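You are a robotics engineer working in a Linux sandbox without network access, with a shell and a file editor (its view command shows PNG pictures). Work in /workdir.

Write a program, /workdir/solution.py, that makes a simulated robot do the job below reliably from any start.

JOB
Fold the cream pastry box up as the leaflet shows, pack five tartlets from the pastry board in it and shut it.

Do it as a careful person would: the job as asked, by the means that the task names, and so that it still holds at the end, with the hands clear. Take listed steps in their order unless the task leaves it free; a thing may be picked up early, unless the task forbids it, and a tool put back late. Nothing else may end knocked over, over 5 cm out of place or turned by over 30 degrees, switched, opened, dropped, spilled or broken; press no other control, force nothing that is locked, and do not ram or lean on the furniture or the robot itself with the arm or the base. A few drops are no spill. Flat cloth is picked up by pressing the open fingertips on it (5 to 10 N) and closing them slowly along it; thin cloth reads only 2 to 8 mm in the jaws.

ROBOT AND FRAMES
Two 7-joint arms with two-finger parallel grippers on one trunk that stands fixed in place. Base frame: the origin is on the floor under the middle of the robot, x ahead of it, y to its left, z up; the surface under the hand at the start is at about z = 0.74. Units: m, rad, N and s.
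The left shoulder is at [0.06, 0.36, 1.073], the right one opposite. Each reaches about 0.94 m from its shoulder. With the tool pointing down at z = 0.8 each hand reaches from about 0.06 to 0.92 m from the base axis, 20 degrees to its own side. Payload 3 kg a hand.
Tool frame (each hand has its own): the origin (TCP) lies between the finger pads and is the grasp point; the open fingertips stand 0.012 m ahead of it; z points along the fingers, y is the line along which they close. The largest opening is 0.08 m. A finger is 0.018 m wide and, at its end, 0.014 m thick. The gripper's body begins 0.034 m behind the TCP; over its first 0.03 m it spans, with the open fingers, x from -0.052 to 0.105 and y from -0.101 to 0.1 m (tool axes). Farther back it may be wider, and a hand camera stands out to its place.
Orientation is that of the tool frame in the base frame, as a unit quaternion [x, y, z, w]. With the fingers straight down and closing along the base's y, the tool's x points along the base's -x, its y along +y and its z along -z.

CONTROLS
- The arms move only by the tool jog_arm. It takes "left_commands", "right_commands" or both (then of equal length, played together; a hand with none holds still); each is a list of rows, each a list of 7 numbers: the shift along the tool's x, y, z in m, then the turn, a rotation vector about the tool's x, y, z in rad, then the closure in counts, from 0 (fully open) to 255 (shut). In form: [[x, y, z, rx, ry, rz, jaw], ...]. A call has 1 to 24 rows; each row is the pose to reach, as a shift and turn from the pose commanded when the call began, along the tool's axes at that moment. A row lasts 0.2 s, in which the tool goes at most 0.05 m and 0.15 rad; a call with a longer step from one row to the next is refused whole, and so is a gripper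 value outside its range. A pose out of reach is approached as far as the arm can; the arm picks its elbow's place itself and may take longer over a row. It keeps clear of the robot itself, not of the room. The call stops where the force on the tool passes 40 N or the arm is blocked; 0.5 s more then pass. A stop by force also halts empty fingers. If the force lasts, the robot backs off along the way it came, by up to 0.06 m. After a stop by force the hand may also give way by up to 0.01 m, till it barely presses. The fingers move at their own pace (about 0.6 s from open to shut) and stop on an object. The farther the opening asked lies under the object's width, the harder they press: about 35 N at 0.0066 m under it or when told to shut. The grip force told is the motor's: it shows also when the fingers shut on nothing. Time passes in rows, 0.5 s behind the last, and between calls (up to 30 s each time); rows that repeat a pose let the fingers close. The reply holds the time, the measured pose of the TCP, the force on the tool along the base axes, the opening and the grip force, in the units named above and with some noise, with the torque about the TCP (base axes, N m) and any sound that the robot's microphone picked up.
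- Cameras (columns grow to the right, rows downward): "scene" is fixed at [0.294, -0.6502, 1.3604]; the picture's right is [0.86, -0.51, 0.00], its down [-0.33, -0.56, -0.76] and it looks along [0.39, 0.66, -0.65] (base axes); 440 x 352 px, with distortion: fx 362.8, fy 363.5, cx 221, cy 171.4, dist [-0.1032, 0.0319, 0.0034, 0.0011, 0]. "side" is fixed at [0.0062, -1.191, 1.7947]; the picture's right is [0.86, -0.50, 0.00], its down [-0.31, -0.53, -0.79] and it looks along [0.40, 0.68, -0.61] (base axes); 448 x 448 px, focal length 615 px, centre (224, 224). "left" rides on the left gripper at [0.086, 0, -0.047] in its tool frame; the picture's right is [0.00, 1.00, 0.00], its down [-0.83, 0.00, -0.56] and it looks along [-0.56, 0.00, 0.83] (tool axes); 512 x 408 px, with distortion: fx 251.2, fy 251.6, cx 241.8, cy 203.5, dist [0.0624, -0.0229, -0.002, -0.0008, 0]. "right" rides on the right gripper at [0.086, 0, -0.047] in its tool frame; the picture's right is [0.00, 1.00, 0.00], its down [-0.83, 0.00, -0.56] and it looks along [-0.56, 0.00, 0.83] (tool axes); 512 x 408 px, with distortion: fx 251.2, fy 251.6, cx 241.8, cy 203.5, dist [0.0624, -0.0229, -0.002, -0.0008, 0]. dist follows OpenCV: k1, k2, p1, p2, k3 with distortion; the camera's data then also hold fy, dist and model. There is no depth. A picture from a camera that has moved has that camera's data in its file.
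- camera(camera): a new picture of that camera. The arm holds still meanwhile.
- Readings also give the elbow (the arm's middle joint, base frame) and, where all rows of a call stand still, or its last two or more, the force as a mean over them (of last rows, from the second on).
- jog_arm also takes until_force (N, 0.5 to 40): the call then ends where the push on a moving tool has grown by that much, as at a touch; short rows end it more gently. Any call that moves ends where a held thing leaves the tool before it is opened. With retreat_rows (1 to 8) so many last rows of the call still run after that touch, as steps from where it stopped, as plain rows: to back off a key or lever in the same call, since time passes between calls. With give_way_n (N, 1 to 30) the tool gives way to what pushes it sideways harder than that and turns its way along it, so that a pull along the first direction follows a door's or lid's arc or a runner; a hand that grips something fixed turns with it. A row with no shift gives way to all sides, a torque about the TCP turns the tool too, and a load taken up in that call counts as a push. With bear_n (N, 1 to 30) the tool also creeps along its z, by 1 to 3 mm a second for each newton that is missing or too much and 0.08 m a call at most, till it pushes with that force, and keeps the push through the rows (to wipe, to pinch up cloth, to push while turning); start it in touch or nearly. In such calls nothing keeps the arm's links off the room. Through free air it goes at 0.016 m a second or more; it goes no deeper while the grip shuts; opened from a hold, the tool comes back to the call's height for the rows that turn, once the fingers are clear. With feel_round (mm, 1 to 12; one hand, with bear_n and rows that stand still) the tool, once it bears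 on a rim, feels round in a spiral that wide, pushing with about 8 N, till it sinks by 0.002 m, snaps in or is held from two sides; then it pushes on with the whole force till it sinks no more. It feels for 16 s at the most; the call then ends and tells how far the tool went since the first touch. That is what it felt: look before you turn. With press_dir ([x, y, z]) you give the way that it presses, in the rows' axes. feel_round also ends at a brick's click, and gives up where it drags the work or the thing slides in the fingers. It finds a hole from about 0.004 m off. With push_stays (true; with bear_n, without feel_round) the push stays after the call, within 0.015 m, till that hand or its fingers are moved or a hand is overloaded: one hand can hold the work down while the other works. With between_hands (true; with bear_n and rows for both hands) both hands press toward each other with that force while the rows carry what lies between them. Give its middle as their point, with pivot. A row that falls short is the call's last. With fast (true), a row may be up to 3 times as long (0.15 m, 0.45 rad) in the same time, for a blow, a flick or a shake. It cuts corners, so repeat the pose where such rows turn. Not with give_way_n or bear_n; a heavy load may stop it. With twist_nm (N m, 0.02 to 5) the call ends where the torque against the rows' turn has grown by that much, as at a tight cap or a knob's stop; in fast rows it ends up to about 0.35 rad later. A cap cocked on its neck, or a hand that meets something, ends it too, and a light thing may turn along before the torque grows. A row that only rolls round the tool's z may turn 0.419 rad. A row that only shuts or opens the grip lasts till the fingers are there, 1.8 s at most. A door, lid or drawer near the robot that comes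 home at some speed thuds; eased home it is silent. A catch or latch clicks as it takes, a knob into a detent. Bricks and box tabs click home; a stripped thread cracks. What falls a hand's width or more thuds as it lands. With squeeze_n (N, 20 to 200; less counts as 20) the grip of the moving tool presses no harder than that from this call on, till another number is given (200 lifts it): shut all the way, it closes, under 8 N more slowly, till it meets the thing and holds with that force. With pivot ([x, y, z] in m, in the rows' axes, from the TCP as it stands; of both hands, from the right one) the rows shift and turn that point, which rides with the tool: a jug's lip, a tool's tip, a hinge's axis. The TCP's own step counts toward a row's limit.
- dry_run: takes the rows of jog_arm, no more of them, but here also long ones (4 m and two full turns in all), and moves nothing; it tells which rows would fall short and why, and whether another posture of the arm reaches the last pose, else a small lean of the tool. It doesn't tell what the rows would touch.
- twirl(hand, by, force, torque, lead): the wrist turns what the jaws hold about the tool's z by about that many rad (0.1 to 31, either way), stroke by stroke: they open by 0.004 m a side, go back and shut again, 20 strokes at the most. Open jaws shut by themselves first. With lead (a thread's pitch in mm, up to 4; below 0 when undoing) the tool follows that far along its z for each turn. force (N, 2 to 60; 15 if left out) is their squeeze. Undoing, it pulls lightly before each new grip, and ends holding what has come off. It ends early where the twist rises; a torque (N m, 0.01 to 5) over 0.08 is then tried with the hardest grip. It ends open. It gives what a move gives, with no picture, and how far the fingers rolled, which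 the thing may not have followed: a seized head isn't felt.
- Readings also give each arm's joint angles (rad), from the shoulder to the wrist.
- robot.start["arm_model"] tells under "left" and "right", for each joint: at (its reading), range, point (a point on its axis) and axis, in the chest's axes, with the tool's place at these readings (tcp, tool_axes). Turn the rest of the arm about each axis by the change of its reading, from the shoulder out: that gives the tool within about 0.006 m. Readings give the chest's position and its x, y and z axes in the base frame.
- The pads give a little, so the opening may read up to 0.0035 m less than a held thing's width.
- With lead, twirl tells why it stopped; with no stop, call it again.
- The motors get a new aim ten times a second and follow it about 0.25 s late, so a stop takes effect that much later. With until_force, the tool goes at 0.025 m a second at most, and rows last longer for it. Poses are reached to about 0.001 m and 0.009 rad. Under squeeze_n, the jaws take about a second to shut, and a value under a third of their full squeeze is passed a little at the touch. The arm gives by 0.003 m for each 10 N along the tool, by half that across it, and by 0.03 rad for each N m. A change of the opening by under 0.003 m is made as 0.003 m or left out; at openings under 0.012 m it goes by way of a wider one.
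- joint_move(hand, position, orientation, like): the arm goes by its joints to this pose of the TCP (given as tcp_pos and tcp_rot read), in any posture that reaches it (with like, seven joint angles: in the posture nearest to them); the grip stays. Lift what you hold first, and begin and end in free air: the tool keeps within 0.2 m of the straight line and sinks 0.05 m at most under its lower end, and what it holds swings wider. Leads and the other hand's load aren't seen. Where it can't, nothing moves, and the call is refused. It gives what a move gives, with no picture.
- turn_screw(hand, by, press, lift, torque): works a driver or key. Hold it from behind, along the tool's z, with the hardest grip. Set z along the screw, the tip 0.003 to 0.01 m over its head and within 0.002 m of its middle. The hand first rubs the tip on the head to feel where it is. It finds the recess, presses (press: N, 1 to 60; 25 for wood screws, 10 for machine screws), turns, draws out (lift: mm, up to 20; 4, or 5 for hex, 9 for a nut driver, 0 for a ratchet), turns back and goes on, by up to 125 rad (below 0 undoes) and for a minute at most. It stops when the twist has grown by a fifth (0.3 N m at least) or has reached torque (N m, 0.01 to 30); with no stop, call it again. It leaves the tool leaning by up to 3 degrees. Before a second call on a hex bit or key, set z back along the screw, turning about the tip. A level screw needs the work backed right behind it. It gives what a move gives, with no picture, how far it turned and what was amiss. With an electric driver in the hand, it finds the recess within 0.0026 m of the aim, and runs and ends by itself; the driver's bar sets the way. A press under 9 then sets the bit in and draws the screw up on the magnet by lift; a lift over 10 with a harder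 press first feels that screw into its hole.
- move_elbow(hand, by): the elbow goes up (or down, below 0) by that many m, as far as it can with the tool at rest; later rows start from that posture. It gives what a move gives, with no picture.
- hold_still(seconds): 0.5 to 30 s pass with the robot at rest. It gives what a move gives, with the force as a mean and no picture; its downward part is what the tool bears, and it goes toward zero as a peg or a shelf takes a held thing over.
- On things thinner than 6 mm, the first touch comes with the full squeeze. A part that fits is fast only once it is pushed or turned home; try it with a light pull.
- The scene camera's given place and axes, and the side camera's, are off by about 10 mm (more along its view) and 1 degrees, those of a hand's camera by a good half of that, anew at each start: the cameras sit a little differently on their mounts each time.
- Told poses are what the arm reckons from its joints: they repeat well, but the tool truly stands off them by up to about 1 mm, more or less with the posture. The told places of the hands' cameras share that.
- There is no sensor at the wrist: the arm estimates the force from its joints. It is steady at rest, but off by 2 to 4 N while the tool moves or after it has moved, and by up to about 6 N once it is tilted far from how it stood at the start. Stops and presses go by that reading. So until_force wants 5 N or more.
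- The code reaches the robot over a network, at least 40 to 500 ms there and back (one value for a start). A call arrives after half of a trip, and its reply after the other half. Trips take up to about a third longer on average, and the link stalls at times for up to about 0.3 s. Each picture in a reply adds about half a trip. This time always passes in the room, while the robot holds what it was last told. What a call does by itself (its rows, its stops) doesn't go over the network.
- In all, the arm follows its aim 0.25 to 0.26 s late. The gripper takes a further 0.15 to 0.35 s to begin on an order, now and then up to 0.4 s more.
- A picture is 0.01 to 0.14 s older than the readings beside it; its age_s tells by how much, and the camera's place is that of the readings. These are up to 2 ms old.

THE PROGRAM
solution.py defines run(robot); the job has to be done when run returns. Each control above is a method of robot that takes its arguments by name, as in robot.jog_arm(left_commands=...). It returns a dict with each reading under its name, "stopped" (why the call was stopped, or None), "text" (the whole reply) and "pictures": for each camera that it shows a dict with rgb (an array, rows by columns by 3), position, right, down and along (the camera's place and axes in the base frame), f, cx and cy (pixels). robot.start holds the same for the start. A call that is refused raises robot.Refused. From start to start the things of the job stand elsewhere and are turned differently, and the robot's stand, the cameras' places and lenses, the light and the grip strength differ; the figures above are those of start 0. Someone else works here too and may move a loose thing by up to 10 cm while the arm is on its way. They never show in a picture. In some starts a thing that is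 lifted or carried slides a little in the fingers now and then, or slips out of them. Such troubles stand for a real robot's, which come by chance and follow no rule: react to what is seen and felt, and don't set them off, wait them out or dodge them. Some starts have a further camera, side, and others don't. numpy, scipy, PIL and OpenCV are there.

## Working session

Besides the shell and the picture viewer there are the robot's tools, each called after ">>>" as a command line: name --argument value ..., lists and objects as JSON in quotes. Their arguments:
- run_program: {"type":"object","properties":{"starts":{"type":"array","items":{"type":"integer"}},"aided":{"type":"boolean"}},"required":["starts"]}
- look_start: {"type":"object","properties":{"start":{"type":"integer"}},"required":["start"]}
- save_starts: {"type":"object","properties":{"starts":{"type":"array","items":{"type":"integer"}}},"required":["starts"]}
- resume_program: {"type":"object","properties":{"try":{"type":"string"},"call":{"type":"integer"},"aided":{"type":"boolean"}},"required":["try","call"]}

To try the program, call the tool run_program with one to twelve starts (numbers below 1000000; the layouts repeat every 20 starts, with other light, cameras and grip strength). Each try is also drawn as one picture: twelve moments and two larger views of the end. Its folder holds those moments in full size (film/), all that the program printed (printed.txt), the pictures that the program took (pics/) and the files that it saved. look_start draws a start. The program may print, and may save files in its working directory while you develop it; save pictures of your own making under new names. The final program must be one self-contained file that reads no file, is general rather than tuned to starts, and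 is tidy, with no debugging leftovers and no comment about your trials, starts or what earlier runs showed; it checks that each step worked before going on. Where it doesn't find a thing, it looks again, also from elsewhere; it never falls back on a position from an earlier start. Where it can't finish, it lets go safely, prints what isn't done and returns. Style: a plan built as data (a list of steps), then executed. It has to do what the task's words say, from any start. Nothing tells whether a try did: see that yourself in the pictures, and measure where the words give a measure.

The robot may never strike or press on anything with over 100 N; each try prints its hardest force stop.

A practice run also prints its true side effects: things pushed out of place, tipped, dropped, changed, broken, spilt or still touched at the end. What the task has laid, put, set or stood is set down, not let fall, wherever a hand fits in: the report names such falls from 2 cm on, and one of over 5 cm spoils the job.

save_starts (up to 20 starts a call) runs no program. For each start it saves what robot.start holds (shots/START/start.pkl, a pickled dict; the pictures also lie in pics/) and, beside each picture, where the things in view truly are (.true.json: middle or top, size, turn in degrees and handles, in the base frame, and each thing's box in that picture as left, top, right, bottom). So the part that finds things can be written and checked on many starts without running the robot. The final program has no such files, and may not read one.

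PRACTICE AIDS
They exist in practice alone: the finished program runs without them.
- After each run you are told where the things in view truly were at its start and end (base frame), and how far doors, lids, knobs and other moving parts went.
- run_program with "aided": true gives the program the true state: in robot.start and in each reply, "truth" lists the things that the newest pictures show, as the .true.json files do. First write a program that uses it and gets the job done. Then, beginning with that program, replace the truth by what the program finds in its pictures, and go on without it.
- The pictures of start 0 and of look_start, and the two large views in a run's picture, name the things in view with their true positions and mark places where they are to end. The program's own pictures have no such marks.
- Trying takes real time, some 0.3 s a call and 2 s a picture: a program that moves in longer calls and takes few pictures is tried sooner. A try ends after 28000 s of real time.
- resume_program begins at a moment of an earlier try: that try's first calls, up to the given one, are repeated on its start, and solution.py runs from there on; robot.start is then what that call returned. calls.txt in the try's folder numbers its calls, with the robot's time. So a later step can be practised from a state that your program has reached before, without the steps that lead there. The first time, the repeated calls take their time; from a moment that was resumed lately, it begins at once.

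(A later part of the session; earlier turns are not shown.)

```bash
cd /workdir && cat lib0.py && cat mk.py g.sh f.sh show.sh e4.py e5.py tk.py
```

```text
import numpy as np, json, time
from scipy.spatial.transform import Rotation as Rot
from PIL import Image
np.set_printoptions(suppress=True,linewidth=160)
HANDS=('left','right')
def log(*a):
    with open('log.txt','a') as f: print(*a,file=f)
def unit(v):
    v=np.array(v,float); return v/np.linalg.norm(v)
def frame(z,y=None,x=None):
    z=unit(z)
    if y is not None:
        x=unit(np.cross(y,z))
    else:
        x=np.array(x,float); x=unit(x-z*(x@z))
    return np.column_stack([x,np.cross(z,x),z])
def rz(d): return Rot.from_euler('z',d,degrees=True).as_matrix()
def ry(d): return Rot.from_euler('y',d,degrees=True).as_matrix()
def rx(d): return Rot.from_euler('x',d,degrees=True).as_matrix()
def jawof(gap): return float(np.clip(255*(1-gap/0.08),0,255))
CAMP=np.array([0.086,0,-0.047]); CAMR=np.array([[0,1,0],[-0.828,0,-0.561],[-0.561,0,0.828]]).T
def campose(pos,target,right):
    z=unit(np.array(target)-pos); x=np.array(right,float); x=unit(x-z*(x@z)); C=np.column_stack([x,np.cross(z,x),z])
    R=Rot.from_matrix(C@CAMR.T).as_matrix()
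    return np.array(pos)-R@CAMP,R
class Arms:
    def __init__(s,robot):
        s.r=robot; s.last=robot.start; s.p={}; s.R={}; s.jaw={}; s.parts={}; s.n=0
        for h in HANDS:
            s.sync(h); s.jaw[h]=jawof(robot.start[h+'_finger_gap'])
        s.note(robot.start)
        if STATE and abs(STATE['t']-robot.start['time_s'])<0.11:
            for h in HANDS: s.p[h]=np.array(STATE['p'][h]); s.R[h]=np.array(STATE['R'][h]); s.jaw[h]=STATE['jaw'][h]
            log('state restored')
    def keep(s):
        with open('state.txt','a') as f: print(json.dumps(dict(t=s.last['time_s'],p={h:s.p[h].tolist() for h in HANDS},R={h:s.R[h].tolist() for h in HANDS},jaw=s.jaw,q={h:s.last[h+'_joint angles'] for h in HANDS})),file=f)
    def note(s,r):
        s.fresh=[]
        for t in r.get('truth') or []:
            n=t['name'].replace('cream pastry box','').strip() or 'box'
            s.parts[n]=t; s.fresh.append(n)
    def angles(s):
        b=s.parts['box']
        sh=lambda n:''.join(w[0] for w in n.split()).upper() if ' ' in n else n
        return f"box {b['centre']} {b['yaw']} t{b['tilt']} "+' '.join(f"{sh(n)}={s.parts[n]['now']:.0f}" for n in sorted(s.fresh) if abs(s.parts[n].get('now',0))>0.6)
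    def sync(s,h):
        s.p[h]=np.array(s.last[h+'_tcp_pos']); s.R[h]=Rot.from_quat(s.last[h+'_tcp_rot']).as_matrix()
    def cam(s,c):
        r=s.r.camera(camera=c); s.note(r); return r['pictures'][c]
    def play(s,paths,tag='',depth=0,**kw):
        """paths: hand -> list of (p,R,jaw)"""
        n=max(len(v) for v in paths.values())
        paths={h:list(v)+[v[-1]]*(n-len(v)) for h,v in paths.items()}
        for k in range(0,n,24):
            args={h+'_commands':[[float(a) for a in (*(s.R[h].T@(q-s.p[h])),*Rot.from_matrix(s.R[h].T@Q).as_rotvec(),j)] for q,Q,j in v[k:k+24]] for h,v in paths.items()}
            s.last=s.r.jog_arm(**args,**kw); s.note(s.last); s.n+=1
            for h,v in paths.items(): s.p[h],s.R[h],s.jaw[h]=v[k:k+24][-1]
            extra=[l for l in s.last['text'].split('\n') if not l.startswith(('time_s','left_','right_','chest','left joints','right joints'))]
            msg=f"[{s.last['time_s']:.1f}] {tag} "
            for h in paths:
                e=(np.array(s.last[h+'_tcp_pos'])-s.p[h])*1000
                er=np.degrees(Rot.from_matrix(s.R[h].T@Rot.from_quat(s.last[h+'_tcp_rot']).as_matrix()).magnitude())
                msg+=f"{h[0]}: e{np.round(e,1)} {er:.1f} F{np.array(s.last[h+'_ft_force'])} g{s.last[h+'_finger_gap']*1000:.1f} "
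            log(msg,'|',s.angles() if s.fresh else '',*[e.split(';')[0] for e in extra if 'so far' not in e])
            if s.last['stopped'] or any('short' in l or 'reach' in l for l in extra):
                for h in paths: s.sync(h)
                s.keep()
                if 'left the tool' in (s.last['stopped'] or '') and depth<4: return s.play({h:s.line(h,[v[-1]]*2,0.005) for h,v in paths.items()},tag+'+',depth+1,**kw)
                if not kw.get('until_force'): raise SystemExit
                break
            s.keep()
        return s.last
    def line(s,h,way,step=0.04,rstep=0.14):
        out=[]; p0,R0,j0=s.p[h],s.R[h],s.jaw[h]
        for w in way:
            p=np.array(w[0],float); R=R0 if len(w)<2 or w[1] is None else w[1]; j=j0 if len(w)<3 else w[2]
            rv=Rot.from_matrix(R0.T@R).as_rotvec()
            n=int(max(1,np.ceil(np.linalg.norm(p-p0)/step),np.ceil(np.linalg.norm(rv)/rstep)))
            out+=[(p0+(p-p0)*i/n,R0@Rot.from_rotvec(rv*i/n).as_matrix(),j) for i in range(1,n+1)]
            p0,R0,j0=p,R,j
        return out
    def go(s,h,p,R=None,jaw=None,step=0.04,tag='',**kw):
        return s.play({h:s.line(h,[(p,R,s.jaw[h] if jaw is None else jaw)],step)},tag,**kw)
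    def via(s,h,way,step=0.04,tag='',**kw):
        return s.play({h:s.line(h,way,step)},tag,**kw)
    def still(s,t=0.6,tag=''):
        r=s.r.hold_still(seconds=t); s.note(r); s.last=r; s.keep()
        log(f"[{r['time_s']:.1f}] still {tag}",'L',r.get('left_mean force'),'R',r.get('right_mean force'),s.angles() if s.fresh else '')
        return r
FLAT={'box':(0,0),'right side':(96.5,0),'left side':(-96.5,0),'back wall':(0,74),'front wall':(0,-74),'lid':(0,122),'wall top':(0,-122),'inner wall':(0,-129),'lid flap':(0,260)}
def boxpose(A):
    """least-squares pose from the true pivots that lie on the table"""
    P=[];Q=[]
    for n,q in FLAT.items():
        if n not in A.fresh: continue
        t=A.parts[n]; p=t.get('pivot',t['centre'])
        if p[2]<0.7435: P.append(p[:2]);Q.append(np.array(q)/1000)
    P=np.array(P);Q=np.array(Q);b=A.parts['box']
    yaw=b['yaw']
    if len(P)>3:
        p=P-P.mean(0);q=Q-Q.mean(0)
        y=np.degrees(np.arctan2((q[:,0]*p[:,1]-q[:,1]*p[:,0]).sum(),(p*q).sum()))
        yaw+=np.clip((y-yaw+180)%360-180,-0.5,0.5)
    B=rz(yaw); o=P.mean(0)-B[:2,:2]@Q.mean(0)
    return np.array([*o,0.74]),B
Z=np.array([0,0,1.])
def snap(robot,fn):
    if type(robot).__name__=='Sim': robot.save('tmp/'+fn+'.pkl')
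"""mk.py script [try call]: assemble solution.py from lib0 + script (+ the commanded pose at a resumed call)"""
import sys,json,glob
st=None
if len(sys.argv)>2:
    d='runs/'+sys.argv[2]; t=[float(l.split()[1]) for l in open(d+'/calls.txt') if l.split()[0]==sys.argv[3]][0]
    for f in glob.glob(d+'/**/state.txt',recursive=True):
        for l in open(f):
            j=json.loads(l)
            if j['t']<=t+0.11: st=j
    if st: print('state at',st['t'],'for',t); st['t']=t
open('solution.py','w').write(f'STATE={st!r}\n'+open('lib0.py').read()+open(sys.argv[1]).read().replace("exec(open('ops.py').read())",open('ops.py').read()))
#!/bin/bash
python3 t1.py "$@" | sed 's/[LR][BF]E=[0-9]* //g; s/[LR]S=[0-9]* //g; s/\(FW\|WT\|IW\)=[0-9]* //g; s/L.pad.|\(front\|inner\) wall [0-9]*,* *//g; s/, 0.74[12]\]/]/; s/ g80.0//; s/finger/f/g' | grep -vE "${V:-XXX}" | cut -c1-${W:-230}
#!/bin/bash
python3 t1.py "$@" | sed 's/| box [^t]*t/t/; s/[LR].\(pad\|finger\).|\(box\|lid\|back wall\) [0-9]*,* *//g' | grep -E "CLEAR|REACH|FORCE|body|cam|block|${G:-XXX}" | cut -c1-250
#!/bin/bash
d=${D:-$(ls -dt runs/*/ | head -1)}; echo $d; cat $(find $d -name log.txt) | sed 's/, 0.74[0-2]\]/]/; s/  */ /g; s/ g80.0//; s/ t0//; s/box //' | grep -vE "${V:-XXX}" | grep -E "${G:-.}" | sed "s/e\[[^]]*\] [0-9.]* //g; s/\(${H:-XXX}\)=[-0-9]* *//g" | cut -c1-${W:-260}
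exec(open('ops.py').read())
VIEW=dict(eye=(-0.45,-0.1,0.2),at=(0,0.04,0.07))
def run(robot):
    s=Job(robot); A=s.A
    s.shut(); snap(robot,'shut')
exec(open('ops.py').read())
def run(robot):
    s=Job(robot); A=s.A
    s.ears(); s.tray(); s.lid(); s.shut(); A.cam('side')
"""tuck study on my model"""
import sys,time,numpy as np
STATE=None
exec(open('lib0.py').read())
OUT=[]
def log(*a): OUT.append(' '.join(str(x) for x in a))
from sim import Sim
exec(open('ops.py').read())
def setup(S=79,E=73,FW=39,mu=1,keep=0.65,tau=1.2,hard=0.0,X0=0.6,fast=True,**rests):
    r=Sim((X0,-0.15),180,rests=dict(S=S,FE=E,BE=80,FW=FW,**rests),fast=fast,mu=mu,keep=keep,tau=tau,hard=hard)
    for h in HANDS: r.start=r.joint_move(h,PARK[h][0],Rot.from_matrix(frame(-Z,x=[0,1 if h=='left' else -1,0])).as_quat(),PARK[h][1])
    return r,Job(r)
def ang(r):
    g=lambda n:np.degrees(r.d.joint(n).qpos[0])
    return np.array([g(n) for n in('front wall','wall top','inner wall','right front ear','left front ear','right side','left side')])
def trial(dy=0,dz=0,verbose=False,way=None,**kw):
    r,J=setup(**kw); A=J.A; worst=[0,0]
    grip=J.pinch('right',-1,45,Y,20); A.via('right',[grip(72)])
    def rep(t):
        a=ang(r); f=r.force('left'); worst[0]=max(worst[0],np.linalg.norm(f)); worst[1]=max(worst[1],a[3],a[4])
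        if verbose: print(t,np.round(a).astype(int),int(a[:3].sum()),np.round(J.B.T@f,0),round(r.d.joint('left_a').qpos[0]*2000,1),OUT[-1].split('RS=')[-1][3:200].replace('R.pada|left side','').replace('R.padb|left side',''))
    v=verbose; verbose=False; J.tuck(grip,dy=dy,dz=dz,rep=rep); verbose=v; J.squeeze(dy=dy,dz=dz,rep=rep,**({'way':way} if way else {}))
    return r,np.round(ang(r)),np.round(worst)
if __name__=='__main__':
    exec(open(sys.argv[1]).read())
```

```bash
cd /workdir && cat sim.py t1.py x.py cfg.py kin.py tools.py
```

```text
"""My own rough model of the card blank and two floating hands, with the robot's API."""
import numpy as np, mujoco, pickle, cv2
from scipy.spatial.transform import Rotation as Rot
import kin
T=1.5
def sx(poly,s): return [(s*x,y) for x,y in poly]
PAN={}  # name: parent, pivot, axis, polygons, crease length
def R_(x0,x1,y0,y1): return [(x0,y0),(x1,y0),(x1,y1),(x0,y1)]
PAN['box']=(None,(0,0),None,[R_(-96.5,96.5,-65.3,74),R_(-96.5,96.5,-74,-69.7),R_(-96.5,-72,-69.7,-65.3),R_(72,96.5,-69.7,-65.3),R_(-35,35,-69.7,-65.3)],0)
for s,n in((1,'right'),(-1,'left')):
    PAN[n+' side']=('box',(s*96.5,0),(0,-s,0),[sx(R_(96.5,144.5,-71,71),s)],142)
    PAN[n+' front ear']=(n+' side',(s*121,-71),(-1,0,0),[sx([(99.5,-71),(99.5,-130),(133,-130),(143,-112),(143,-71)],s)],44)
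    PAN[n+' back ear']=(n+' side',(s*121,71),(1,0,0),[sx([(99.5,71),(99.5,125.5),(133,125.5),(143,107),(143,71)],s)],44)
PAN['front wall']=('box',(0,-74),(-1,0,0),[R_(-98,98,-122,-74)],193)
PAN['wall top']=('front wall',(0,-122),(-1,0,0),[R_(-94,94,-129,-122)],188)
PAN['inner wall']=('wall top',(0,-129),(-1,0,0),[[(-94,-129),(94,-129),(89,-175),(-89,-175)],R_(37,70,-177.3,-175),R_(-70,-37,-177.3,-175)],188)
PAN['back wall']=('box',(0,74),(1,0,0),[R_(-96.5,96.5,74,122)],193)
PAN['lid']=('back wall',(0,122),(1,0,0),[R_(-92,92,122,260)],184)
PAN['lid flap']=('lid',(0,260),(1,0,0),[[(-86,260),(86,260),(75,300),(-75,300)]],172)
for s,n in((1,'right'),(-1,'left')):
    PAN[n+' lid wing']=('lid',(s*92,191),(0,-s,0),[sx([(92,128),(105,134),(117,146),(132,173),(132,238),(92,252)],s)],125)
def f(v): return ' '.join(f'{a:.6f}' for a in np.ravel(v))
def build(mu_pad=1.0,edge=0.40):
    assets=[]
    def body(n):
        par,piv,ax,polys,L=PAN[n]; piv=np.array(piv,float)
        pp=np.array(PAN[par][1]) if par else 0
        s=f'<body name="{n}" pos="{f([*((piv-pp)/1000),0])}">'+(f'<joint name="{n}" axis="{f(ax)}" damping="{L*4e-5}" armature="2e-5" frictionloss="{L*7e-5}"/>' if par else '<freejoint name="box"/>')
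        for i,p in enumerate(polys):
            p=np.array(p,float)-piv; com='class="card"'
            if len(p)==4 and len(set(p[:,0]))==2 and len(set(p[:,1]))==2:
                s+=f'<geom name="{n}.{i}" {com} type="box" pos="{f([*p.mean(0)/1000,0])}" size="{f([*np.ptp(p,axis=0)/2000,T/1000])}"/>'
            else:
                assets.append(f'<mesh name="{n}{i}" vertex="{f([[x/1000,y/1000,z/1000] for x,y in p for z in(-T,T)])}"/>'); s+=f'<geom name="{n}.{i}" {com} type="mesh" mesh="{n}{i}"/>'
        return s+''.join(body(c) for c in PAN if PAN[c][0]==n)+'</body>'
    blank=body('box')
    v=[]
    for s in(1,-1):
        for y in(1,14): v+=[(s*6.7,y,12.1),(s*8.1,y,11.7),(s*8.7,y,10.3)]
        v+=[(s*10.5,26,-25),(s*10.5,26,-36),(s*10.5,11,-25),(s*10.5,11,-36),(s*8.7,8,-7)]
    assets.append(f'<mesh name="fin" vertex="{f(np.array(v)/1000)}"/>')
    v=[(sx_*x,sy*y,z) for sx_ in(1,-1) for sy in(1,-1) for x,y,z in((17,93,-34),(24,101,-42),(28,101,-70),(28,96,-110),(20,88,-122))]
    assets.append(f'<mesh name="hand" vertex="{f(np.array(v)/1000)}"/>')
    hands='';act=''
    for h in('left','right'):
        fin=''
        for k,q in(('a','1 0 0 0'),('b','0 0 0 1')):
            fin+=f'''<body name="{h}_{k}" quat="{q}" gravcomp="1"><inertial pos="0 0 0" mass="0.05" diaginertia="1e-5 1e-5 1e-5"/><joint name="{h}_{k}" type="slide" axis="0 1 0" range="0 0.04" armature="0.2" damping="60"/>
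            <geom name="{h} finger{k}" class="rob" type="mesh" mesh="fin" friction="{mu_pad}" rgba=".8 .8 .8 1"/><geom name="{h} pad{k}" class="pad" type="box" size=".0085 .004 .0085" pos="0 .0055 .0034"/>'''
            for i,(x,z,hz) in enumerate(((.0055,.009,.003),(-.0055,.009,.003),(.0055,-.0021,.0035),(-.0055,-.0021,.0035))):
                fin+=f'<geom name="{h} pad{k}{i}" class="pad" type="box" size=".003 .002 {hz}" pos="{x} .002 {z}"/>'
            fin+='</body>'
        hands+=f'''<body name="{h}_ref" mocap="true"><site name="{h}_ref"/></body><body name="{h}" gravcomp="1"><joint name="{h}" type="free"/><inertial pos="0 0 0" mass="2" diaginertia=".02 .02 .02"/><site name="{h}"/>
        <geom name="{h} body" class="rob" type="mesh" mesh="hand"/><geom name="{h} block" class="rob" type="box" pos="-.039 0 -.058" size=".013 .017 .017" rgba=".15 .15 .15 1"/>
        <geom name="{h} cam" class="rob" type="box" pos=".089 0 -.064" size=".013 .014 .013" euler="0 -34 0" rgba=".15 .15 .15 1"/><geom name="{h} stalk" class="rob" type="capsule" fromto=".08 0 -.07 .028 0 -.09" size=".006" rgba=".15 .15 .15 1"/>
        <geom name="{h} wrist" class="rob" type="cylinder" pos="0 0 -.18" size=".045 .07"/>{fin}</body>'''
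        for i in range(6):
            g=np.eye(6)[i]; act+=f'<position site="{h}" refsite="{h}_ref" gear="{f(g)}" kp="{2500 if i<3 else 33}" kv="{130 if i<3 else 1.5}"/>'
    for h in('left','right'): act+=f'<position name="{h}_j" joint="{h}_a" kp="10000" forcerange="-70 70"/>'
    eq=''.join(f'<joint joint1="{h}_a" joint2="{h}_b" solref="0.003 1" solimp="0.99 0.999 0.001"/>' for h in('left','right'))
    ex=''.join(f'<exclude body1="{h}_a" body2="{h}_b"/>' for h in('left','right'))
    return f'''<mujoco><option timestep="0.001" integrator="implicitfast" cone="elliptic" impratio="10"/>
    <default><geom solref="0.005 1" solimp="0.97 0.999 0.0005"/><default class="card"><geom density="170" friction="0.5" rgba=".85 .75 .55 1"/></default><default class="rob"><geom friction="0.3" rgba=".9 .9 .95 1" mass="0"/></default><default class="pad"><geom friction="{mu_pad}" rgba=".2 .2 .2 1" mass="0"/></default></default>
    <asset>{''.join(assets)}</asset><worldbody><geom name="table" type="box" pos="{edge+.4} 0 .72" size=".4 .9 .02" friction="0.05" rgba=".45 .35 .25 1"/>{blank}{hands}</worldbody><equality>{eq}</equality><contact>{ex}</contact><actuator>{act}</actuator></mujoco>'''
class Refused(Exception): pass
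class Sim:
    Refused=Refused
    def __init__(s,xy=(0.60,-0.17),yaw=180,mu=1.0,tau=1.2,hard=0.0,keep=0.65,edge=0.4,snap=None,rests=None,fast=False):
        s.m=mujoco.MjModel.from_xml_string(build(mu,edge)); s.d=mujoco.MjData(s.m); m,d=s.m,s.d
        s.names=[n for n in PAN if n!='box']; s.jid=np.array([m.joint(n).id for n in s.names]); s.qa=m.jnt_qposadr[s.jid]
        s.ty=np.array([PAN[n][4]*tau/1000 for n in s.names]); s.keepf=keep; s.y0=np.radians(12)
        s.hi=np.full(len(s.names),s.y0); s.lo=-s.hi; s.rest=s.hi*0
        d.joint('box').qpos[:]=[*xy,0.7415,*Rot.from_euler('z',yaw,degrees=True).as_quat(scalar_first=True)]
        s.fast=fast; s.hard=hard
        sh=lambda n:''.join(w[0] for w in n.split()).upper() if ' ' in n else n
        for i,n in enumerate(s.names):
            v=(rests or {}); s.rest[i]=d.qpos[s.qa[i]]=np.radians(v.get(sh(n),v.get(sh(n)[1:],0)))
        s.hi=np.maximum(s.hi,s.rest/keep+s.y0)
        s.cmd={};s.q={};s.jaw={};s.jawnow={}
        for h,y in(('left',0.3),('right',-0.25)):
            s.cmd[h]=(np.array([0.55,y,1.02]),np.diag([-1.,1,-1])); s.jaw[h]=s.jawnow[h]=0.04
            d.joint(h).qpos[:]=[*s.cmd[h][0],0,0,1,0]; d.joint(h+'_a').qpos=d.joint(h+'_b').qpos=0.04
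            s.q[h]=kin.ik(h,*s.cmd[h])[0]
        s.film=[];s.touch={};s.warn=[]
        import os; m.body('box').mass[0]+=float(os.environ.get('LOAD',0))
        if snap:
            z=pickle.load(open(snap,'rb')); d.qpos[:]=z.pop('qpos'); d.time=z.pop('time'); s.__dict__.update(z)
        for h in s.cmd: s.aim(h,*s.cmd[h])
        s.steps(50); s.start=s.reply()
    def save(s,fn): pickle.dump(dict(qpos=s.d.qpos.copy(),time=s.d.time,hi=s.hi,lo=s.lo,rest=s.rest,cmd=s.cmd,q=s.q,jaw=s.jaw,jawnow=s.jawnow),open(fn,'wb'))
    def aim(s,h,p,R):
        i=s.m.body(h+'_ref').mocapid[0]; s.d.mocap_pos[i]=p; s.d.mocap_quat[i]=Rot.from_matrix(R).as_quat(scalar_first=True)
    def relax(s,dt):
        th=s.d.qpos[s.qa]; r=s.rest; y=s.y0
        goal=np.sign(th)*s.keepf*np.maximum(0,abs(th)-y); g=r.copy()
        up=th>r+y; dn=th<r-y
        g=np.where(up,np.maximum(r,np.where(th>0,goal,th-y)),np.where(dn,np.minimum(r,np.where(th<0,goal,th+y)),r))
        s.rest=r+(g-r)*(1-np.exp(-dt/2.0)); s.hi=np.maximum(s.hi,th); s.lo=np.minimum(s.lo,th)
        s.m.jnt_stiffness[s.jid]=s.ty/np.maximum(y,np.maximum(s.hi-s.rest,np.where(s.rest>0,0,s.rest-s.lo)))*(1+s.hard*np.maximum(0,abs(th)-y)); s.m.qpos_spring[s.qa]=s.rest
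    def steps(s,n,speed=1):
        m,d=s.m,s.d
        for _ in range(n//5):
            s.relax(0.005*speed)
            for k,h in enumerate(('left','right')):
                s.jawnow[h]+=np.clip(s.jaw[h]-s.jawnow[h],-0.00033,0.00033); d.ctrl[12+k]=s.jawnow[h]
            mujoco.mj_step(m,d,5)
    def contacts(s):
        m,d=s.m,s.d; F=np.zeros(6); acc={}
        for i in range(d.ncon):
            a,b=(m.geom(g).name.split('.')[0].rstrip('0123') for g in d.contact.geom[i])
            isr=lambda n:n.split()[-1] in('fingera','fingerb','pada','padb','body','block','cam','stalk','wrist')
            if isr(a) or isr(b):
                mujoco.mj_contactForce(m,d,i,F); k=f'{a}|{b}' if isr(a) else f'{b}|{a}'; acc[k]=acc.get(k,0)+F[0]
        for k,v in acc.items():
            if v>0.2: s.touch[k]=max(s.touch.get(k,0),v)
    def force(s,h):
        return (s.d.site(h).xpos-s.d.site(h+'_ref').xpos)*2500
    def jog_arm(s,left_commands=None,right_commands=None,**kw):
        rows={h:r for h,r in(('left',left_commands),('right',right_commands)) if r}
        base=dict(s.cmd); n=len(next(iter(rows.values()))); stopped=None; assert n<=24
        for i in range(n):
            seg={}
            for h,r in rows.items():
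                r=np.array(r[i]); p0,R0=s.cmd[h]; p=base[h][0]+base[h][1]@r[:3]; R=base[h][1]@Rot.from_rotvec(r[3:6]).as_matrix()
                rv=Rot.from_matrix(R0.T@R).as_rotvec()
                if np.linalg.norm(p-p0)>0.0501 or np.linalg.norm(rv)>0.1501: raise Refused(f'row {i}')
                seg[h]=(p0,p,R0,rv); s.cmd[h]=(p,R); s.jaw[h]=0.04*(1-r[6]/255) if r[6]<254.5 else -0.0055
                if s.fast: continue
                s.q[h],e=kin.ik(h,p,R,s.q[h],it=40)
                if e>0.002: s.warn.append(f'{h} REACH {e*1000:.0f} q={np.round(s.q[h],2)}')
                z,nm=kin.lowest(h,s.q[h])
                if z<0.76 and nm[:2] not in('ha','bl','ca'): s.warn.append(f'{h} LOW {nm} {z:.3f}')
            c=(1,) if s.fast else kin.clearance(s.q['left'],s.q['right'])
            if c[0]<0.008: s.warn.append(f'CLEAR {c[0]*1000:.0f} {c[1]} {c[2]}')
            for k in range(1,11):
                for h,(p0,p,R0,rv) in seg.items(): s.aim(h,p0+(p-p0)*k/10,R0@Rot.from_rotvec(rv*k/10).as_matrix())
                s.steps(20)
                if k%5==0: s.contacts()
            s.film.append(s.d.qpos.copy())
            for h in s.cmd:
                if np.linalg.norm(s.force(h))>40: s.warn.append(f'{h} FORCE {np.linalg.norm(s.force(h)):.0f} row {i}')
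        s.steps(500); s.contacts(); s.film.append(s.d.qpos.copy())
        return s.reply()
    def joint_move(s,hand,position,orientation,like):
        h=hand; s.cmd[h]=(np.array(position),Rot.from_quat(orientation).as_matrix()); s.q[h]=kin.ik(h,*s.cmd[h],like)[0]
        s.d.joint(h).qpos[:]=[*position,orientation[3],*orientation[:3]]; s.aim(h,*s.cmd[h]); s.steps(50); return s.reply()
    def hold_still(s,seconds): s.steps(600,seconds/0.6); return s.reply()
    def reply(s):
        d=s.d; r=dict(time_s=round(d.time,1),stopped=None,pictures={})
        for h in s.cmd:
            r[h+'_tcp_pos']=np.round(d.site(h).xpos,4).tolist(); r[h+'_tcp_rot']=Rot.from_matrix(d.site(h).xmat.reshape(3,3)).as_quat().tolist()
            r[h+'_ft_force']=r[h+'_mean force']=np.round(s.force(h),1).tolist(); r[h+'_finger_gap']=2*d.joint(h+'_a').qpos[0]; r[h+'_joint angles']=s.q[h].tolist(); r[h+'_gripper_force']=round(abs(d.actuator(h+'_j').force[0])/2,1)
        B=d.body('box').xmat.reshape(3,3)
        r['truth']=[dict(name='cream pastry box',centre=np.round(d.body('box').xpos,3).tolist(),yaw=round(float(np.degrees(np.arctan2(B[1,0],B[0,0]))),1),tilt=round(float(np.degrees(np.arccos(min(1,B[2,2]))))))]
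        r['truth']+=[dict(name='cream pastry box '+n,pivot=d.body(n).xpos.tolist(),centre=d.body(n).xipos.tolist(),now=float(np.degrees(d.qpos[a]))) for n,a in zip(s.names,s.qa)]
        w=s.warn; w=w if len(w)<3 else [w[0],f'..{len(w)}..',min(w,key=lambda t:int(t.split()[1]) if t.startswith('CLEAR') else 99),w[-1]]
        r['text']='\n'.join(w+['{'+', '.join(f"{k.replace('left ','L.',1) if k.startswith('left') else k.replace('right ','R.',1)} {v:.0f}" for k,v in s.touch.items())+'}']); s.warn=[]; s.touch={}
        return r
    def render(s,qpos=None,eye=(0.3,-0.25,0.3),at=None,W=320,H=240,fov=38):
        m=s.m; d=mujoco.MjData(m); d.qpos[:]=s.d.qpos if qpos is None else qpos; mujoco.mj_forward(m,d)
        b=d.body('box'); yaw=np.arctan2(b.xmat[3],b.xmat[0]); B=Rot.from_euler('z',yaw).as_matrix()
        at=b.xpos+B@np.array((0,0,0.04) if at is None else at); e=at+B@np.array(eye)
        z=(at-e)/np.linalg.norm(at-e); x=np.cross(z,[0,1e-3,1]); x/=np.linalg.norm(x); y=np.cross(z,x); fo=H/2/np.tan(np.radians(fov/2))
        U,V=np.meshgrid(np.arange(W)-W/2,np.arange(H)-H/2); D=z+U[...,None]/fo*x+V[...,None]/fo*y; n=W*H
        gid=np.zeros(n,np.int32); dist=np.zeros(n); nor=np.zeros(3*n)
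        mujoco.mj_multiRay(m,d,e,D.ravel(),None,1,-1,gid,dist,nor,n,5.0)
        N=nor.reshape(H,W,3); G=gid.reshape(H,W); sh=0.55+0.3*np.abs(N@z)+0.2*(N@np.array([0.3,0.5,0.8]))
        im=np.where(G[...,None]>=0,m.geom_rgba[G,:3]*sh[...,None],0.6)
        Bd=m.geom_bodyid[G]; im[1:][(Bd[1:]!=Bd[:-1])]*=0.5; im[:,1:][(Bd[:,1:]!=Bd[:,:-1])]*=0.5
        return (np.clip(im,0,1)*255).astype(np.uint8)
    def sheet(s,fn,n=12,cols=4,span=None,**kw):
        a,b=span or (0,len(s.film)); idx=np.linspace(a,b-1,n).astype(int)
        ims=[cv2.putText(s.render(s.film[i],**kw),str(i),(3,14),0,0.5,(255,255,255)) for i in idx]
        cv2.imwrite(fn,np.vstack([np.hstack(ims[i:i+cols]) for i in range(0,n,cols)])[...,::-1])
import time,sys,re
STATE=None
exec(open('lib0.py').read())
def log(*a):
    t=' '.join(str(x) for x in a); t=re.sub(r'e\[[^\]]*\] [\d.]+ ','',t); t=t.replace(', 0.741]',']').replace('  ',' ')
    print(t[:300])
from sim import Sim
import os
arg=sys.argv[2] if len(sys.argv)>2 else ''
rests={k:float(v) for k,v in(a.split('=') for a in arg.split())} if '=' in arg else None
robot=Sim((rests or {}).get('X',0.60)*np.array([1,0])+[0,(rests or {}).get('Y',-0.203)],180,edge=0.415,snap=arg if 'pkl' in arg else None,rests=rests)
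exec(open(sys.argv[1]).read())
if 'pkl' not in arg:
    for h in HANDS: robot.start=robot.joint_move(h,PARK[h][0],Rot.from_matrix(frame(-Z,x=[0,1 if h=='left' else -1,0])).as_quat(),PARK[h][1])
STATE=dict(t=robot.start['time_s'],p={h:robot.cmd[h][0] for h in HANDS},R={h:robot.cmd[h][1] for h in HANDS},jaw={h:jawof(2*robot.jaw[h]) for h in HANDS})
t=time.time(); run(robot); robot.sheet('tmp/a.png',**globals().get('VIEW',dict(eye=(0.35,-0.35,0.25))))
import os,re; os.environ['LOAD']='0.1'
def fresh(snap,mu=1,**rests):
    global STATE
    r=Sim(snap=snap,mu=mu,edge=0.415,fast=True)
    for n,v in rests.items():
        i=r.names.index(n.replace('_',' ')); r.rest[i]=np.radians(v)
    r.steps(1500); r.start=r.reply()
    STATE=dict(t=r.start['time_s'],p={h:r.cmd[h][0] for h in HANDS},R={h:r.cmd[h][1] for h in HANDS},jaw={h:jawof(2*r.jaw[h]) for h in HANDS})
    return r,Job(r)
def an(r,*ns): return [round(float(np.degrees(r.d.joint(n).qpos[0]))) for n in ns or('back wall','lid','lid flap')]
for lean,z0,dy0 in((28,11,0),(20,9,0),(34,18,0),(28,11,-6)):
  out=[]
  for mu,bw,dy in((1,10,0),(1,16,0),(1,22,0),(0.5,16,0),(1,14,3),(1,14,-3)):
    r,s=fresh('tmp/wings.pkl',mu,back_wall=bw); A=s.A; a0=an(r); s.o=s.o+s.B@Y*dy/1000; k0=7; f=np.array([sind(lean),cosd(lean)])
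    edge=lambda b,e:s.on_lid(b-k0*0.75,k0,139.5)-f*e+(dy0*np.clip((50-b)/40,0,1),0)
    y=edge(9,0)[0]-(edge(9,0)[1]-z0)*f[0]/f[1]
    s.move(left=s.wall_top(60),right=s.behind(y+70,60,lean)); A.via('left',[s.wall_top(43)],step=0.003); OUT.clear()
    A.via('right',[s.behind(y+65,z0,lean),s.behind(y,z0,lean)],step=0.01); a1=an(r); c=re.findall(r'R\.(?:block|body|cam)\|[a-z ]*\d+',' '.join(OUT))
    A.via('right',[s.behind(*edge(b,18-(b-9)/8),lean) for b in range(12,63,5)],step=0.02)
    print(lean,z0,dy0,mu,dy,a0,a1,an(r),c)
"""cfg.py 'FW=94 WT=55 ...' : set angles in my model, list near pairs, draw"""
import sys,numpy as np,mujoco,cv2,itertools
from sim import Sim,PAN
s=Sim((0.53,-0.2),180); m,d=s.m,s.d
sh=lambda n:''.join(w[0] for w in n.split()).upper() if ' ' in n else n
ims=[]
for arg in sys.argv[1:]:
    v=dict((k,float(x)) for k,x in (t.split('=') for t in arg.split()))
    for n,a in zip(s.names,s.qa): d.qpos[a]=np.radians(v.get(sh(n),v.get(sh(n)[1:],0)))
    mujoco.mj_forward(m,d); out=[]
    G=[g for g in range(m.ngeom) if m.geom(g).name.split('.')[0] in PAN]
    for a,b in itertools.combinations(G,2):
        na,nb=(m.geom(g).name.split('.')[0] for g in(a,b))
        if na==nb or PAN[na][0]==nb or PAN[nb][0]==na or 'left' in na+nb: continue
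        ft=np.zeros(6); di=mujoco.mj_geomDistance(m,d,a,b,0.01,ft)
        if di<0.0015:
            B=d.body('box').xmat.reshape(3,3); out.append(f"{sh(na)}|{sh(nb)} {di*1000:.1f} at {np.round(B.T@(ft[:3]-d.body('box').xpos)*1000+[0,0,1.5])}")
    print(arg,'\n  ','; '.join(out))
    ims.append(np.hstack([s.render(eye=e,at=(0.03,-0.05,0.04),W=400,H=300) for e in((0.3,0,0.02),(0.0,0.25,0.12),(0.12,0.05,0.25))]))
cv2.imwrite('tmp/a.png',np.vstack(ims)[...,::-1])
"""Offline arm model (panda DH, left arm mirrored) with capsule clearance."""
import numpy as np
from scipy.spatial.transform import Rotation as Rot
LO=np.array([-2.862,-1.728,-2.862,0.5,-2.862,-0.576,-3.648]);HI=np.array([2.862,1.728,2.862,3.037,2.862,3.124,2.077])
M=np.diag([1.,-1,1])
def _T(a,d,al,th):
    ca,sa,c,s=np.cos(al),np.sin(al),np.cos(th),np.sin(th)
    return np.array([[c,-s,0,a],[s*ca,c*ca,-sa,-d*sa],[s*sa,c*sa,ca,d*ca],[0,0,0,1]])
h=np.pi/2
DH=[(0,0,0),(0,0,-h),(0,.316,h),(.0825,0,h),(-.0825,.384,-h),(0,0,h),(.088,0,h)]
SG=np.array([1,1,1,-1,1,-1,1.]);OF=np.array([0,0,0,0,0,np.pi,np.pi/4])
def chain(q):
    T=np.eye(4);T[:3,3]=[.06,-.36,1.073];out=[]
    for (a,d,al),t in zip(DH,q*SG+OF):
        T=T@_T(a,d,al,t);out.append(T)
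    out.append(T@_T(0,.207,0,-np.pi/4+np.pi))
    return out
def mir(hand,p,R):
    return (p,R) if hand=='right' else (M@p,M@R@M)
def fk(hand,q):
    T=chain(np.array(q))[-1];return mir(hand,T[:3,3],T[:3,:3])
HOME=np.array([0.25,0.1,0.1,2.08,0,0.96,0.37])
def ik(hand,p,R,q0=None,it=200,pull=0.02):
    p,R=mir(hand,np.array(p,float),R)
    if q0 is None:
        q=HOME.copy(); az=np.arctan2(p[1]+.36,p[0]-.06); q[0]=az*0.75;q[2]=az*0.25
        cam=np.arctan2(R[1,0],R[0,0]); q[6]=(az-(cam-np.pi)+3.9)%(2*np.pi)-3.9
    else: q=np.array(q0,float)
    for i in range(it):
        C=chain(q);T=C[-1]
        e=np.r_[p-T[:3,3],0.3*Rot.from_matrix(R@T[:3,:3].T).as_rotvec()]
        if np.linalg.norm(e)<2e-5:break
        J=np.array([np.r_[np.cross(c[:3,2],T[:3,3]-c[:3,3]),0.3*c[:3,2]]*s for c,s in zip(C[:7],SG)]).T
        n=np.linalg.norm(e);e=e*min(1,0.05/n)
        q=np.clip(q+J.T@np.linalg.solve(J@J.T+2e-4*np.eye(6),e),LO,HI)
    return q,np.linalg.norm(e)
CAPS=[(2,(0,0,-.22),(0,0,-.07),.06),(3,(0,0,-.06),(0,0,.06),.06),(4,(0,0,-.31),(0,0,-.21),.06),(4,(0,.08,-.2),(0,.08,-.06),.03),(4,(0,.075,0),(0,.08,0),.05),
 (5,(0,0,-.07),(0,0,.01),.05),(5,(.088,0,0),(0,0,0),.048),(6,(0,0,-.04),(0,0,.065),.046),(7,(0,.06,-.125),(0,-.06,-.125),.03),
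 (7,(0,.08,-.06),(0,-.08,-.06),.028),(7,(0,.08,-.085),(0,-.08,-.085),.028),(7,(-.035,0,-.058),(-.035,0,-.06),.024),(7,(.09,0,-.064),(.03,0,-.09),.018),(7,(0,0,-.03),(0,0,0),.016)]
NAMES=['upper','elbow','fore','bar','barend','l6','l6b','l7','btn','hand','hand2','block','cam','fing']
def caps(hand,q):
    C=chain(np.array(q));A=[];B=[]
    for i,a,b,r in CAPS:
        T=C[i];A.append(T[:3,:3]@a+T[:3,3]);B.append(T[:3,:3]@b+T[:3,3])
    A,B=np.array(A),np.array(B)
    if hand=='left':A=A@M;B=B@M
    return A,B,np.array([c[3] for c in CAPS])
def clearance(ql,qr,skip_fing=True):
    t=np.linspace(0,1,9)[None,:,None]
    A,B,r=caps('left',ql);P=A[:,None]+(B-A)[:,None]*t
    A,B,r2=caps('right',qr);Q=A[:,None]+(B-A)[:,None]*t
    D=np.linalg.norm(P[:,None,:,None]-Q[None,:,None,:],axis=-1).min((2,3))-r[:,None]-r2[None]
    if skip_fing:D[-1,-1]=1
    i,j=np.unravel_index(D.argmin(),D.shape);return D[i,j],NAMES[i],NAMES[j]
def lowest(hand,q):
    A,B,r=caps(hand,q);z=(np.minimum(A[:,2],B[:,2])-r)[:-1];return z.min(),NAMES[z.argmin()]
if __name__=='__main__':
    print(fk('right',[0.265,0.101,0.098,2.086,-0.012,0.956,0.37]));print(fk('left',[-0.021,-0.161,-0.003,2.239,-0.002,1.065,-0.024]))
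    print(fk('right',[0.304,1.162,0.159,0.391,0.063,2.084,0.421]))
def swivel(q):
    C=chain(np.array(q));S=C[0][:3,3];W=C[5][:3,3];E=C[3][:3,3];n=(W-S)/np.linalg.norm(W-S)
    up=np.array([0,0,1.])-n*n[2];up/=np.linalg.norm(up);e=E-S
    return np.degrees(np.arctan2(e@np.cross(n,up),e@up))
def ik_sw(hand,p,R,sw,q=None):
    q=ik(hand,p,R,q)[0]
    for k in range(200):
        d=sw-swivel(q)
        if abs(d)<0.3: break
        C=chain(q);T=C[-1];J=np.array([np.r_[np.cross(c[:3,2],T[:3,3]-c[:3,3]),c[:3,2]]*s for c,s in zip(C[:7],SG)]).T
        n=np.linalg.svd(J)[2][-1];g=(swivel(q+1e-4*n)-swivel(q))/1e-4
        q=ik(hand,p,R,q+n*np.clip(d/g,-.05,.05))[0]
    return q
def margin(q): return float(np.minimum(q-LO,HI-q).min())
def postures(hand,p,R,n=40,seed=0):
    """distinct IK solutions sorted by swivel"""
    rng=np.random.default_rng(seed); out={}
    for k in range(n):
        q0=np.array([rng.uniform(-1.8,1.8),rng.uniform(0.2,1.4),rng.uniform(-1.8,1.8),2.2,rng.uniform(-1.5,1.5),1.0,rng.uniform(-3,1.5)])
        q,e=ik(hand,p,R,q0,it=120)
        if e<1e-3 and q[1]>0:
            key=(round(swivel(q)/15),abs(q[4])>2)
            if key not in out or margin(q)>margin(out[key]): out[key]=q
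    return [out[k] for k in sorted(out)]
import json, numpy as np, cv2
from PIL import Image, ImageDraw
def load(path):
    c=json.load(open(path.replace('.png','.json'))); c['rgb']=np.array(Image.open(path).convert('RGB')); return c
def project(c,P):
    P=np.asarray(P,float)-np.array(c['position']); x=P@np.array(c['right']); y=P@np.array(c['down']); z=P@np.array(c['along'])
    x=x/z;y=y/z
    k1,k2,p1,p2,k3=c.get('dist',[0]*5); r=x*x+y*y; g=1+k1*r+k2*r*r+k3*r**3
    u=x*g+2*p1*x*y+p2*(r+2*x*x); v=y*g+p1*(r+2*y*y)+2*p2*x*y
    return np.stack([c['f']*u+c['cx'],c.get('fy',c['f'])*v+c['cy']],-1)
def rect(c,o,ex,ey,xr,yr,res):
    X,Y=np.meshgrid(np.arange(xr[0],xr[1],res),np.arange(yr[1],yr[0],-res))
    P=np.array(o)+X[...,None]*np.array(ex)+Y[...,None]*np.array(ey)
    uv=project(c,P).astype(np.float32)
    return cv2.remap(c['rgb'],uv[...,0],uv[...,1],cv2.INTER_CUBIC)
def grid(a,xr,yr,res,step=20):
    im=Image.fromarray(a); d=ImageDraw.Draw(im); k=1/res/1000
    for x in range(int(np.ceil(xr[0]*1000/step))*step,int(xr[1]*1000),step):
        u=(x-xr[0]*1000)*k; d.line([(u,0),(u,im.height)],fill=(0,0,255) if x==0 else (120,160,255)); d.text((u+2,2),str(x),fill=(255,0,0))
    for y in range(int(np.ceil(yr[0]*1000/step))*step,int(yr[1]*1000),step):
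        v=(yr[1]*1000-y)*k; d.line([(0,v),(im.width,v)],fill=(0,0,255) if y==0 else (120,160,255)); d.text((2,v+2),str(y),fill=(255,0,0))
    return np.array(im)
```

```bash
cd /workdir && time LOAD=0.1 ./g.sh e4.py tmp/wings.pkl; ls -la tmp/*.pkl; ls runs/045_start0 runs/045_start0/film; tail -30 runs/045_start0/calls.txt
```

```text
state restored
[215.2] to lid l: F[-0. -0. 0.] r: F[ 0. -0. -0.] g80.0 | box [0.589, -0.097] -179.6 t0 BW=8 LLW=93 lid=6 LF=49 RLW=93 {}
[216.9] hold l: F[ 0. -0.2 19.8] | box [0.589, -0.097] -179.6 t0 BW=8 LLW=93 lid=6 LF=49 RLW=93 {L.pada|wall top 10, L.padb|wall top 10}
[219.8] under r: F[-0. -2.1 0.8] | box [0.589, -0.096] -179.6 t0 BW=3 LLW=93 lid=8 LF=63 RLW=93 {L.pada|wall top 10, L.padb|wall top 10, R.block|lid flap 1, R.body|lid flap 3}
[223.5] lid up r: F[ 0. -0.9 0.3] | box [0.589, -0.096] -179.6 t0 BW=70 LLW=93 lid=26 LF=49 RLW=93 {L.pada|wall top 10, L.padb|wall top 10, R.body|lid flap 2, R.fa|lid 0, R.fb|lid 0, R.pada|lid 1, R.padb|lid 1}
[225.0] lid over r: F[ 0. -0.5 2.2] | box [0.589, -0.096] -179.6 t0 BW=85 LLW=93 lid=36 LF=49 RLW=93 {L.pada|wall top 10, L.padb|wall top 10, R.pada|lid 1, R.padb|lid 1}
[227.1] leave l: F[ 0. -0. -0.] | box [0.589, -0.096] -179.6 t0 BW=85 LLW=93 lid=36 LF=49 RLW=93 {L.pada|wall top 2, L.padb|wall top 2, R.pada|lid 1, R.padb|lid 1}
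[230.8] wings in r: F[-0.  1.  2.9] | box [0.589, -0.095] -179.6 t0 BW=83 LLW=93 lid=71 LF=49 RLW=93 {R.pada|lid 1, R.padb|lid 1, R.fa|lid 1, R.fb|lid 1}
[233.3] on flap l: F[-0.  0.7 0.3] | box [0.589, -0.095] -179.6 t0 BW=83 LLW=93 lid=71 LF=52 RLW=93 {R.fa|lid 1, R.fb|lid 1, L.pada|lid flap 0, L.padb|lid flap 0}
[236.2] block r: F[ 0.1 -2.2 0.3] | box [0.589, -0.094] -179.6 t0 BW=87 LLW=93 lid=66 LF=60 RLW=93 {L.pada|lid flap 1, L.padb|lid flap 1, R.pada|back wall 1, R.padb|back wall 1}
[237.1] flap63,75 l: F[-0.1 2.6 2.1] | box [0.589, -0.094] -179.6 t0 BW=85 LLW=93 lid=67 LF=69 RLW=93 {R.pada|back wall 2, R.padb|back wall 2, L.pada|lid flap 2, L.padb|lid flap 2}
[238.0] flap63,90 l: F[-0.1 4.2 2.6] | box [0.589, -0.094] -179.5 t0 BW=84 LLW=93 lid=68 LF=78 RLW=93 {R.pada|back wall 3, R.padb|back wall 3, L.pada|lid flap 3, L.padb|lid flap 2}
[238.9] flap63,100 l: F[-0.2 5.2 2.9] | box [0.589, -0.094] -179.5 t0 BW=83 LLW=93 lid=69 LF=85 RLW=93 {R.pada|back wall 4, R.padb|back wall 3, L.pada|lid flap 3, L.padb|lid flap 3}
[239.8] flap64,108 l: F[-0.2 6.1 3.2] | box [0.589, -0.094] -179.5 t0 BW=83 LLW=93 lid=70 LF=91 RLW=93 {R.pada|back wall 4, R.padb|back wall 3, L.pada|lid flap 4, L.padb|lid flap 3}
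[240.7] flap67,116 l: F[-0.2 6.3 3.1] | box [0.589, -0.094] -179.5 t0 BW=83 LLW=92 lid=71 LF=99 RLW=92 {R.pada|back wall 4, R.padb|back wall 3, L.pada|lid flap 4, L.padb|lid flap 3}
[241.6] flap70,116 l: F[-0.1 6.4 2.8] | box [0.589, -0.094] -179.5 t0 BW=84 LLW=92 lid=74 LF=100 RLW=92 {R.pada|back wall 4, R.padb|back wall 3, L.pada|lid flap 4, L.padb|lid flap 3}
[242.5] flap73,116 l: F[-0.2 6.5 2.5] | box [0.589, -0.094] -179.5 t0 BW=85 LLW=92 lid=76 LF=100 RLW=92 {R.pada|back wall 3, R.padb|back wall 2, L.pada|lid flap 4, L.padb|lid flap 3}
[243.4] flap75,113 l: F[-0.2 6.3 2.2] | box [0.589, -0.094] -179.5 t0 BW=85 LLW=92 lid=78 LF=99 RLW=92 {R.pada|back wall 3, R.padb|back wall 2, L.pada|lid flap 4, L.padb|lid flap 3}
[246.9] free l: F[-0.  0.9 0.2] | box [0.589, -0.056] -179.5 t0 BW=57 LLW=93 lid=47 LF=55 RLW=93 {R.pada|back wall 3, R.padb|back wall 2, L.pada|lid flap 4, L.padb|lid flap 2, R.block|lid 2, L.block|lid flap 1}
[249.2] press75 l: F[-0. -0. 0.] | box [0.589, -0.056] -179.6 t0 BW=57 LLW=93 lid=48 LF=56 RLW=93 {R.block|lid 2, L.block|lid flap 1}
[250.5] press62 l: F[-0. -0. 0.] | box [0.589, -0.056] -179.6 t0 BW=57 LLW=93 lid=48 LF=56 RLW=93 {R.block|lid 1}
[251.6] press54 l: F[-0. -0. 0.] | box [0.589, -0.056] -179.6 t0 BW=57 LLW=93 lid=48 LF=56 RLW=93 {R.block|lid 1}
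[252.5] press50 l: F[-0. -0. 0.] | box [0.589, -0.056] -179.6 t0 BW=57 LLW=93 lid=48 LF=56 RLW=93 {R.block|lid 1}
[253.2] press48 l: F[-0. -0. 0.] | box [0.589, -0.056] -179.6 t0 BW=57 LLW=93 lid=48 LF=56 RLW=93 {R.block|lid 1}
[253.8] still L [-0.0, -0.0, 0.0] R [0.0, -0.5, 0.3] box [0.589, -0.056] -179.6 t0 BW=57 LLW=93 lid=48 LF=56 RLW=93 WT=85
[256.1] off l: F[-0. 0. -0.] r: F[-0. 0. -0.] g80.0 | box [0.589, -0.056] -179.6 t0 BW=47 LLW=93 lid=41 LF=56 RLW=93 {R.block|lid 0}
[256.7] still L [-0.0, 0.0, 0.0] R [0.0, 0.0, 0.0] box [0.589, -0.056] -179.6 t0 BW=47 LLW=93 lid=41 LF=56 RLW=93 WT=85
-rw-r--r-- 1 agent agent 1580 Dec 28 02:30 tmp/ears.pkl
-rw-r--r-- 1 agent agent 1580 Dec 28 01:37 tmp/front.pkl
-rw-r--r-- 1 agent agent 1570 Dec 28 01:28 tmp/frontup.pkl
-rw-r--r-- 1 agent agent 1614 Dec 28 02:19 tmp/lidup.pkl
-rw-r--r-- 1 agent agent 1614 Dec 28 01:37 tmp/rolled.pkl
-rw-r--r-- 1 agent agent 1614 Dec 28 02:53 tmp/shut.pkl
-rw-r--r-- 1 agent agent 1580 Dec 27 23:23 tmp/sides.pkl
-rw-r--r-- 1 agent agent 1614 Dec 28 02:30 tmp/tray.pkl
-rw-r--r-- 1 agent agent 1570 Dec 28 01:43 tmp/tucked.pkl
-rw-r--r-- 1 agent agent 1614 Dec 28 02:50 tmp/wings.pkl
runs/045_start0:
calls.txt
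film
film.png
log.txt
pics
printed.txt
solution.py
state.txt

runs/045_start0/film:
00_0s.png
01_28s.png
02_54s.png
03_71s.png
04_92s.png
05_124s.png
06_159s.png
07_204s.png
08_258s.png
09_302s.png
10_379s.png
11_462s.png
164 406.4 s jog_arm
165 409.0 s jog_arm
166 416.7 s hold_still
167 419.5 s jog_arm
168 421.5 s jog_arm
169 424.2 s jog_arm
170 426.0 s jog_arm
171 428.2 s jog_arm
172 431.1 s jog_arm
173 432.7 s jog_arm
174 434.6 s jog_arm
175 435.8 s jog_arm
176 437.0 s jog_arm
177 438.3 s jog_arm
178 439.7 s jog_arm
179 443.3 s jog_arm
180 444.8 s jog_arm
181 446.0 s jog_arm
182 447.2 s jog_arm
183 448.3 s jog_arm
184 449.3 s jog_arm
185 450.6 s jog_arm
186 451.6 s jog_arm
187 452.6 s jog_arm
188 453.6 s jog_arm
189 454.7 s jog_arm
190 455.7 s jog_arm
191 458.4 s jog_arm
192 462.0 s hold_still
193 462.1 s camera
real	0m7.648s
user	0m7.794s
sys	0m0.046s
```

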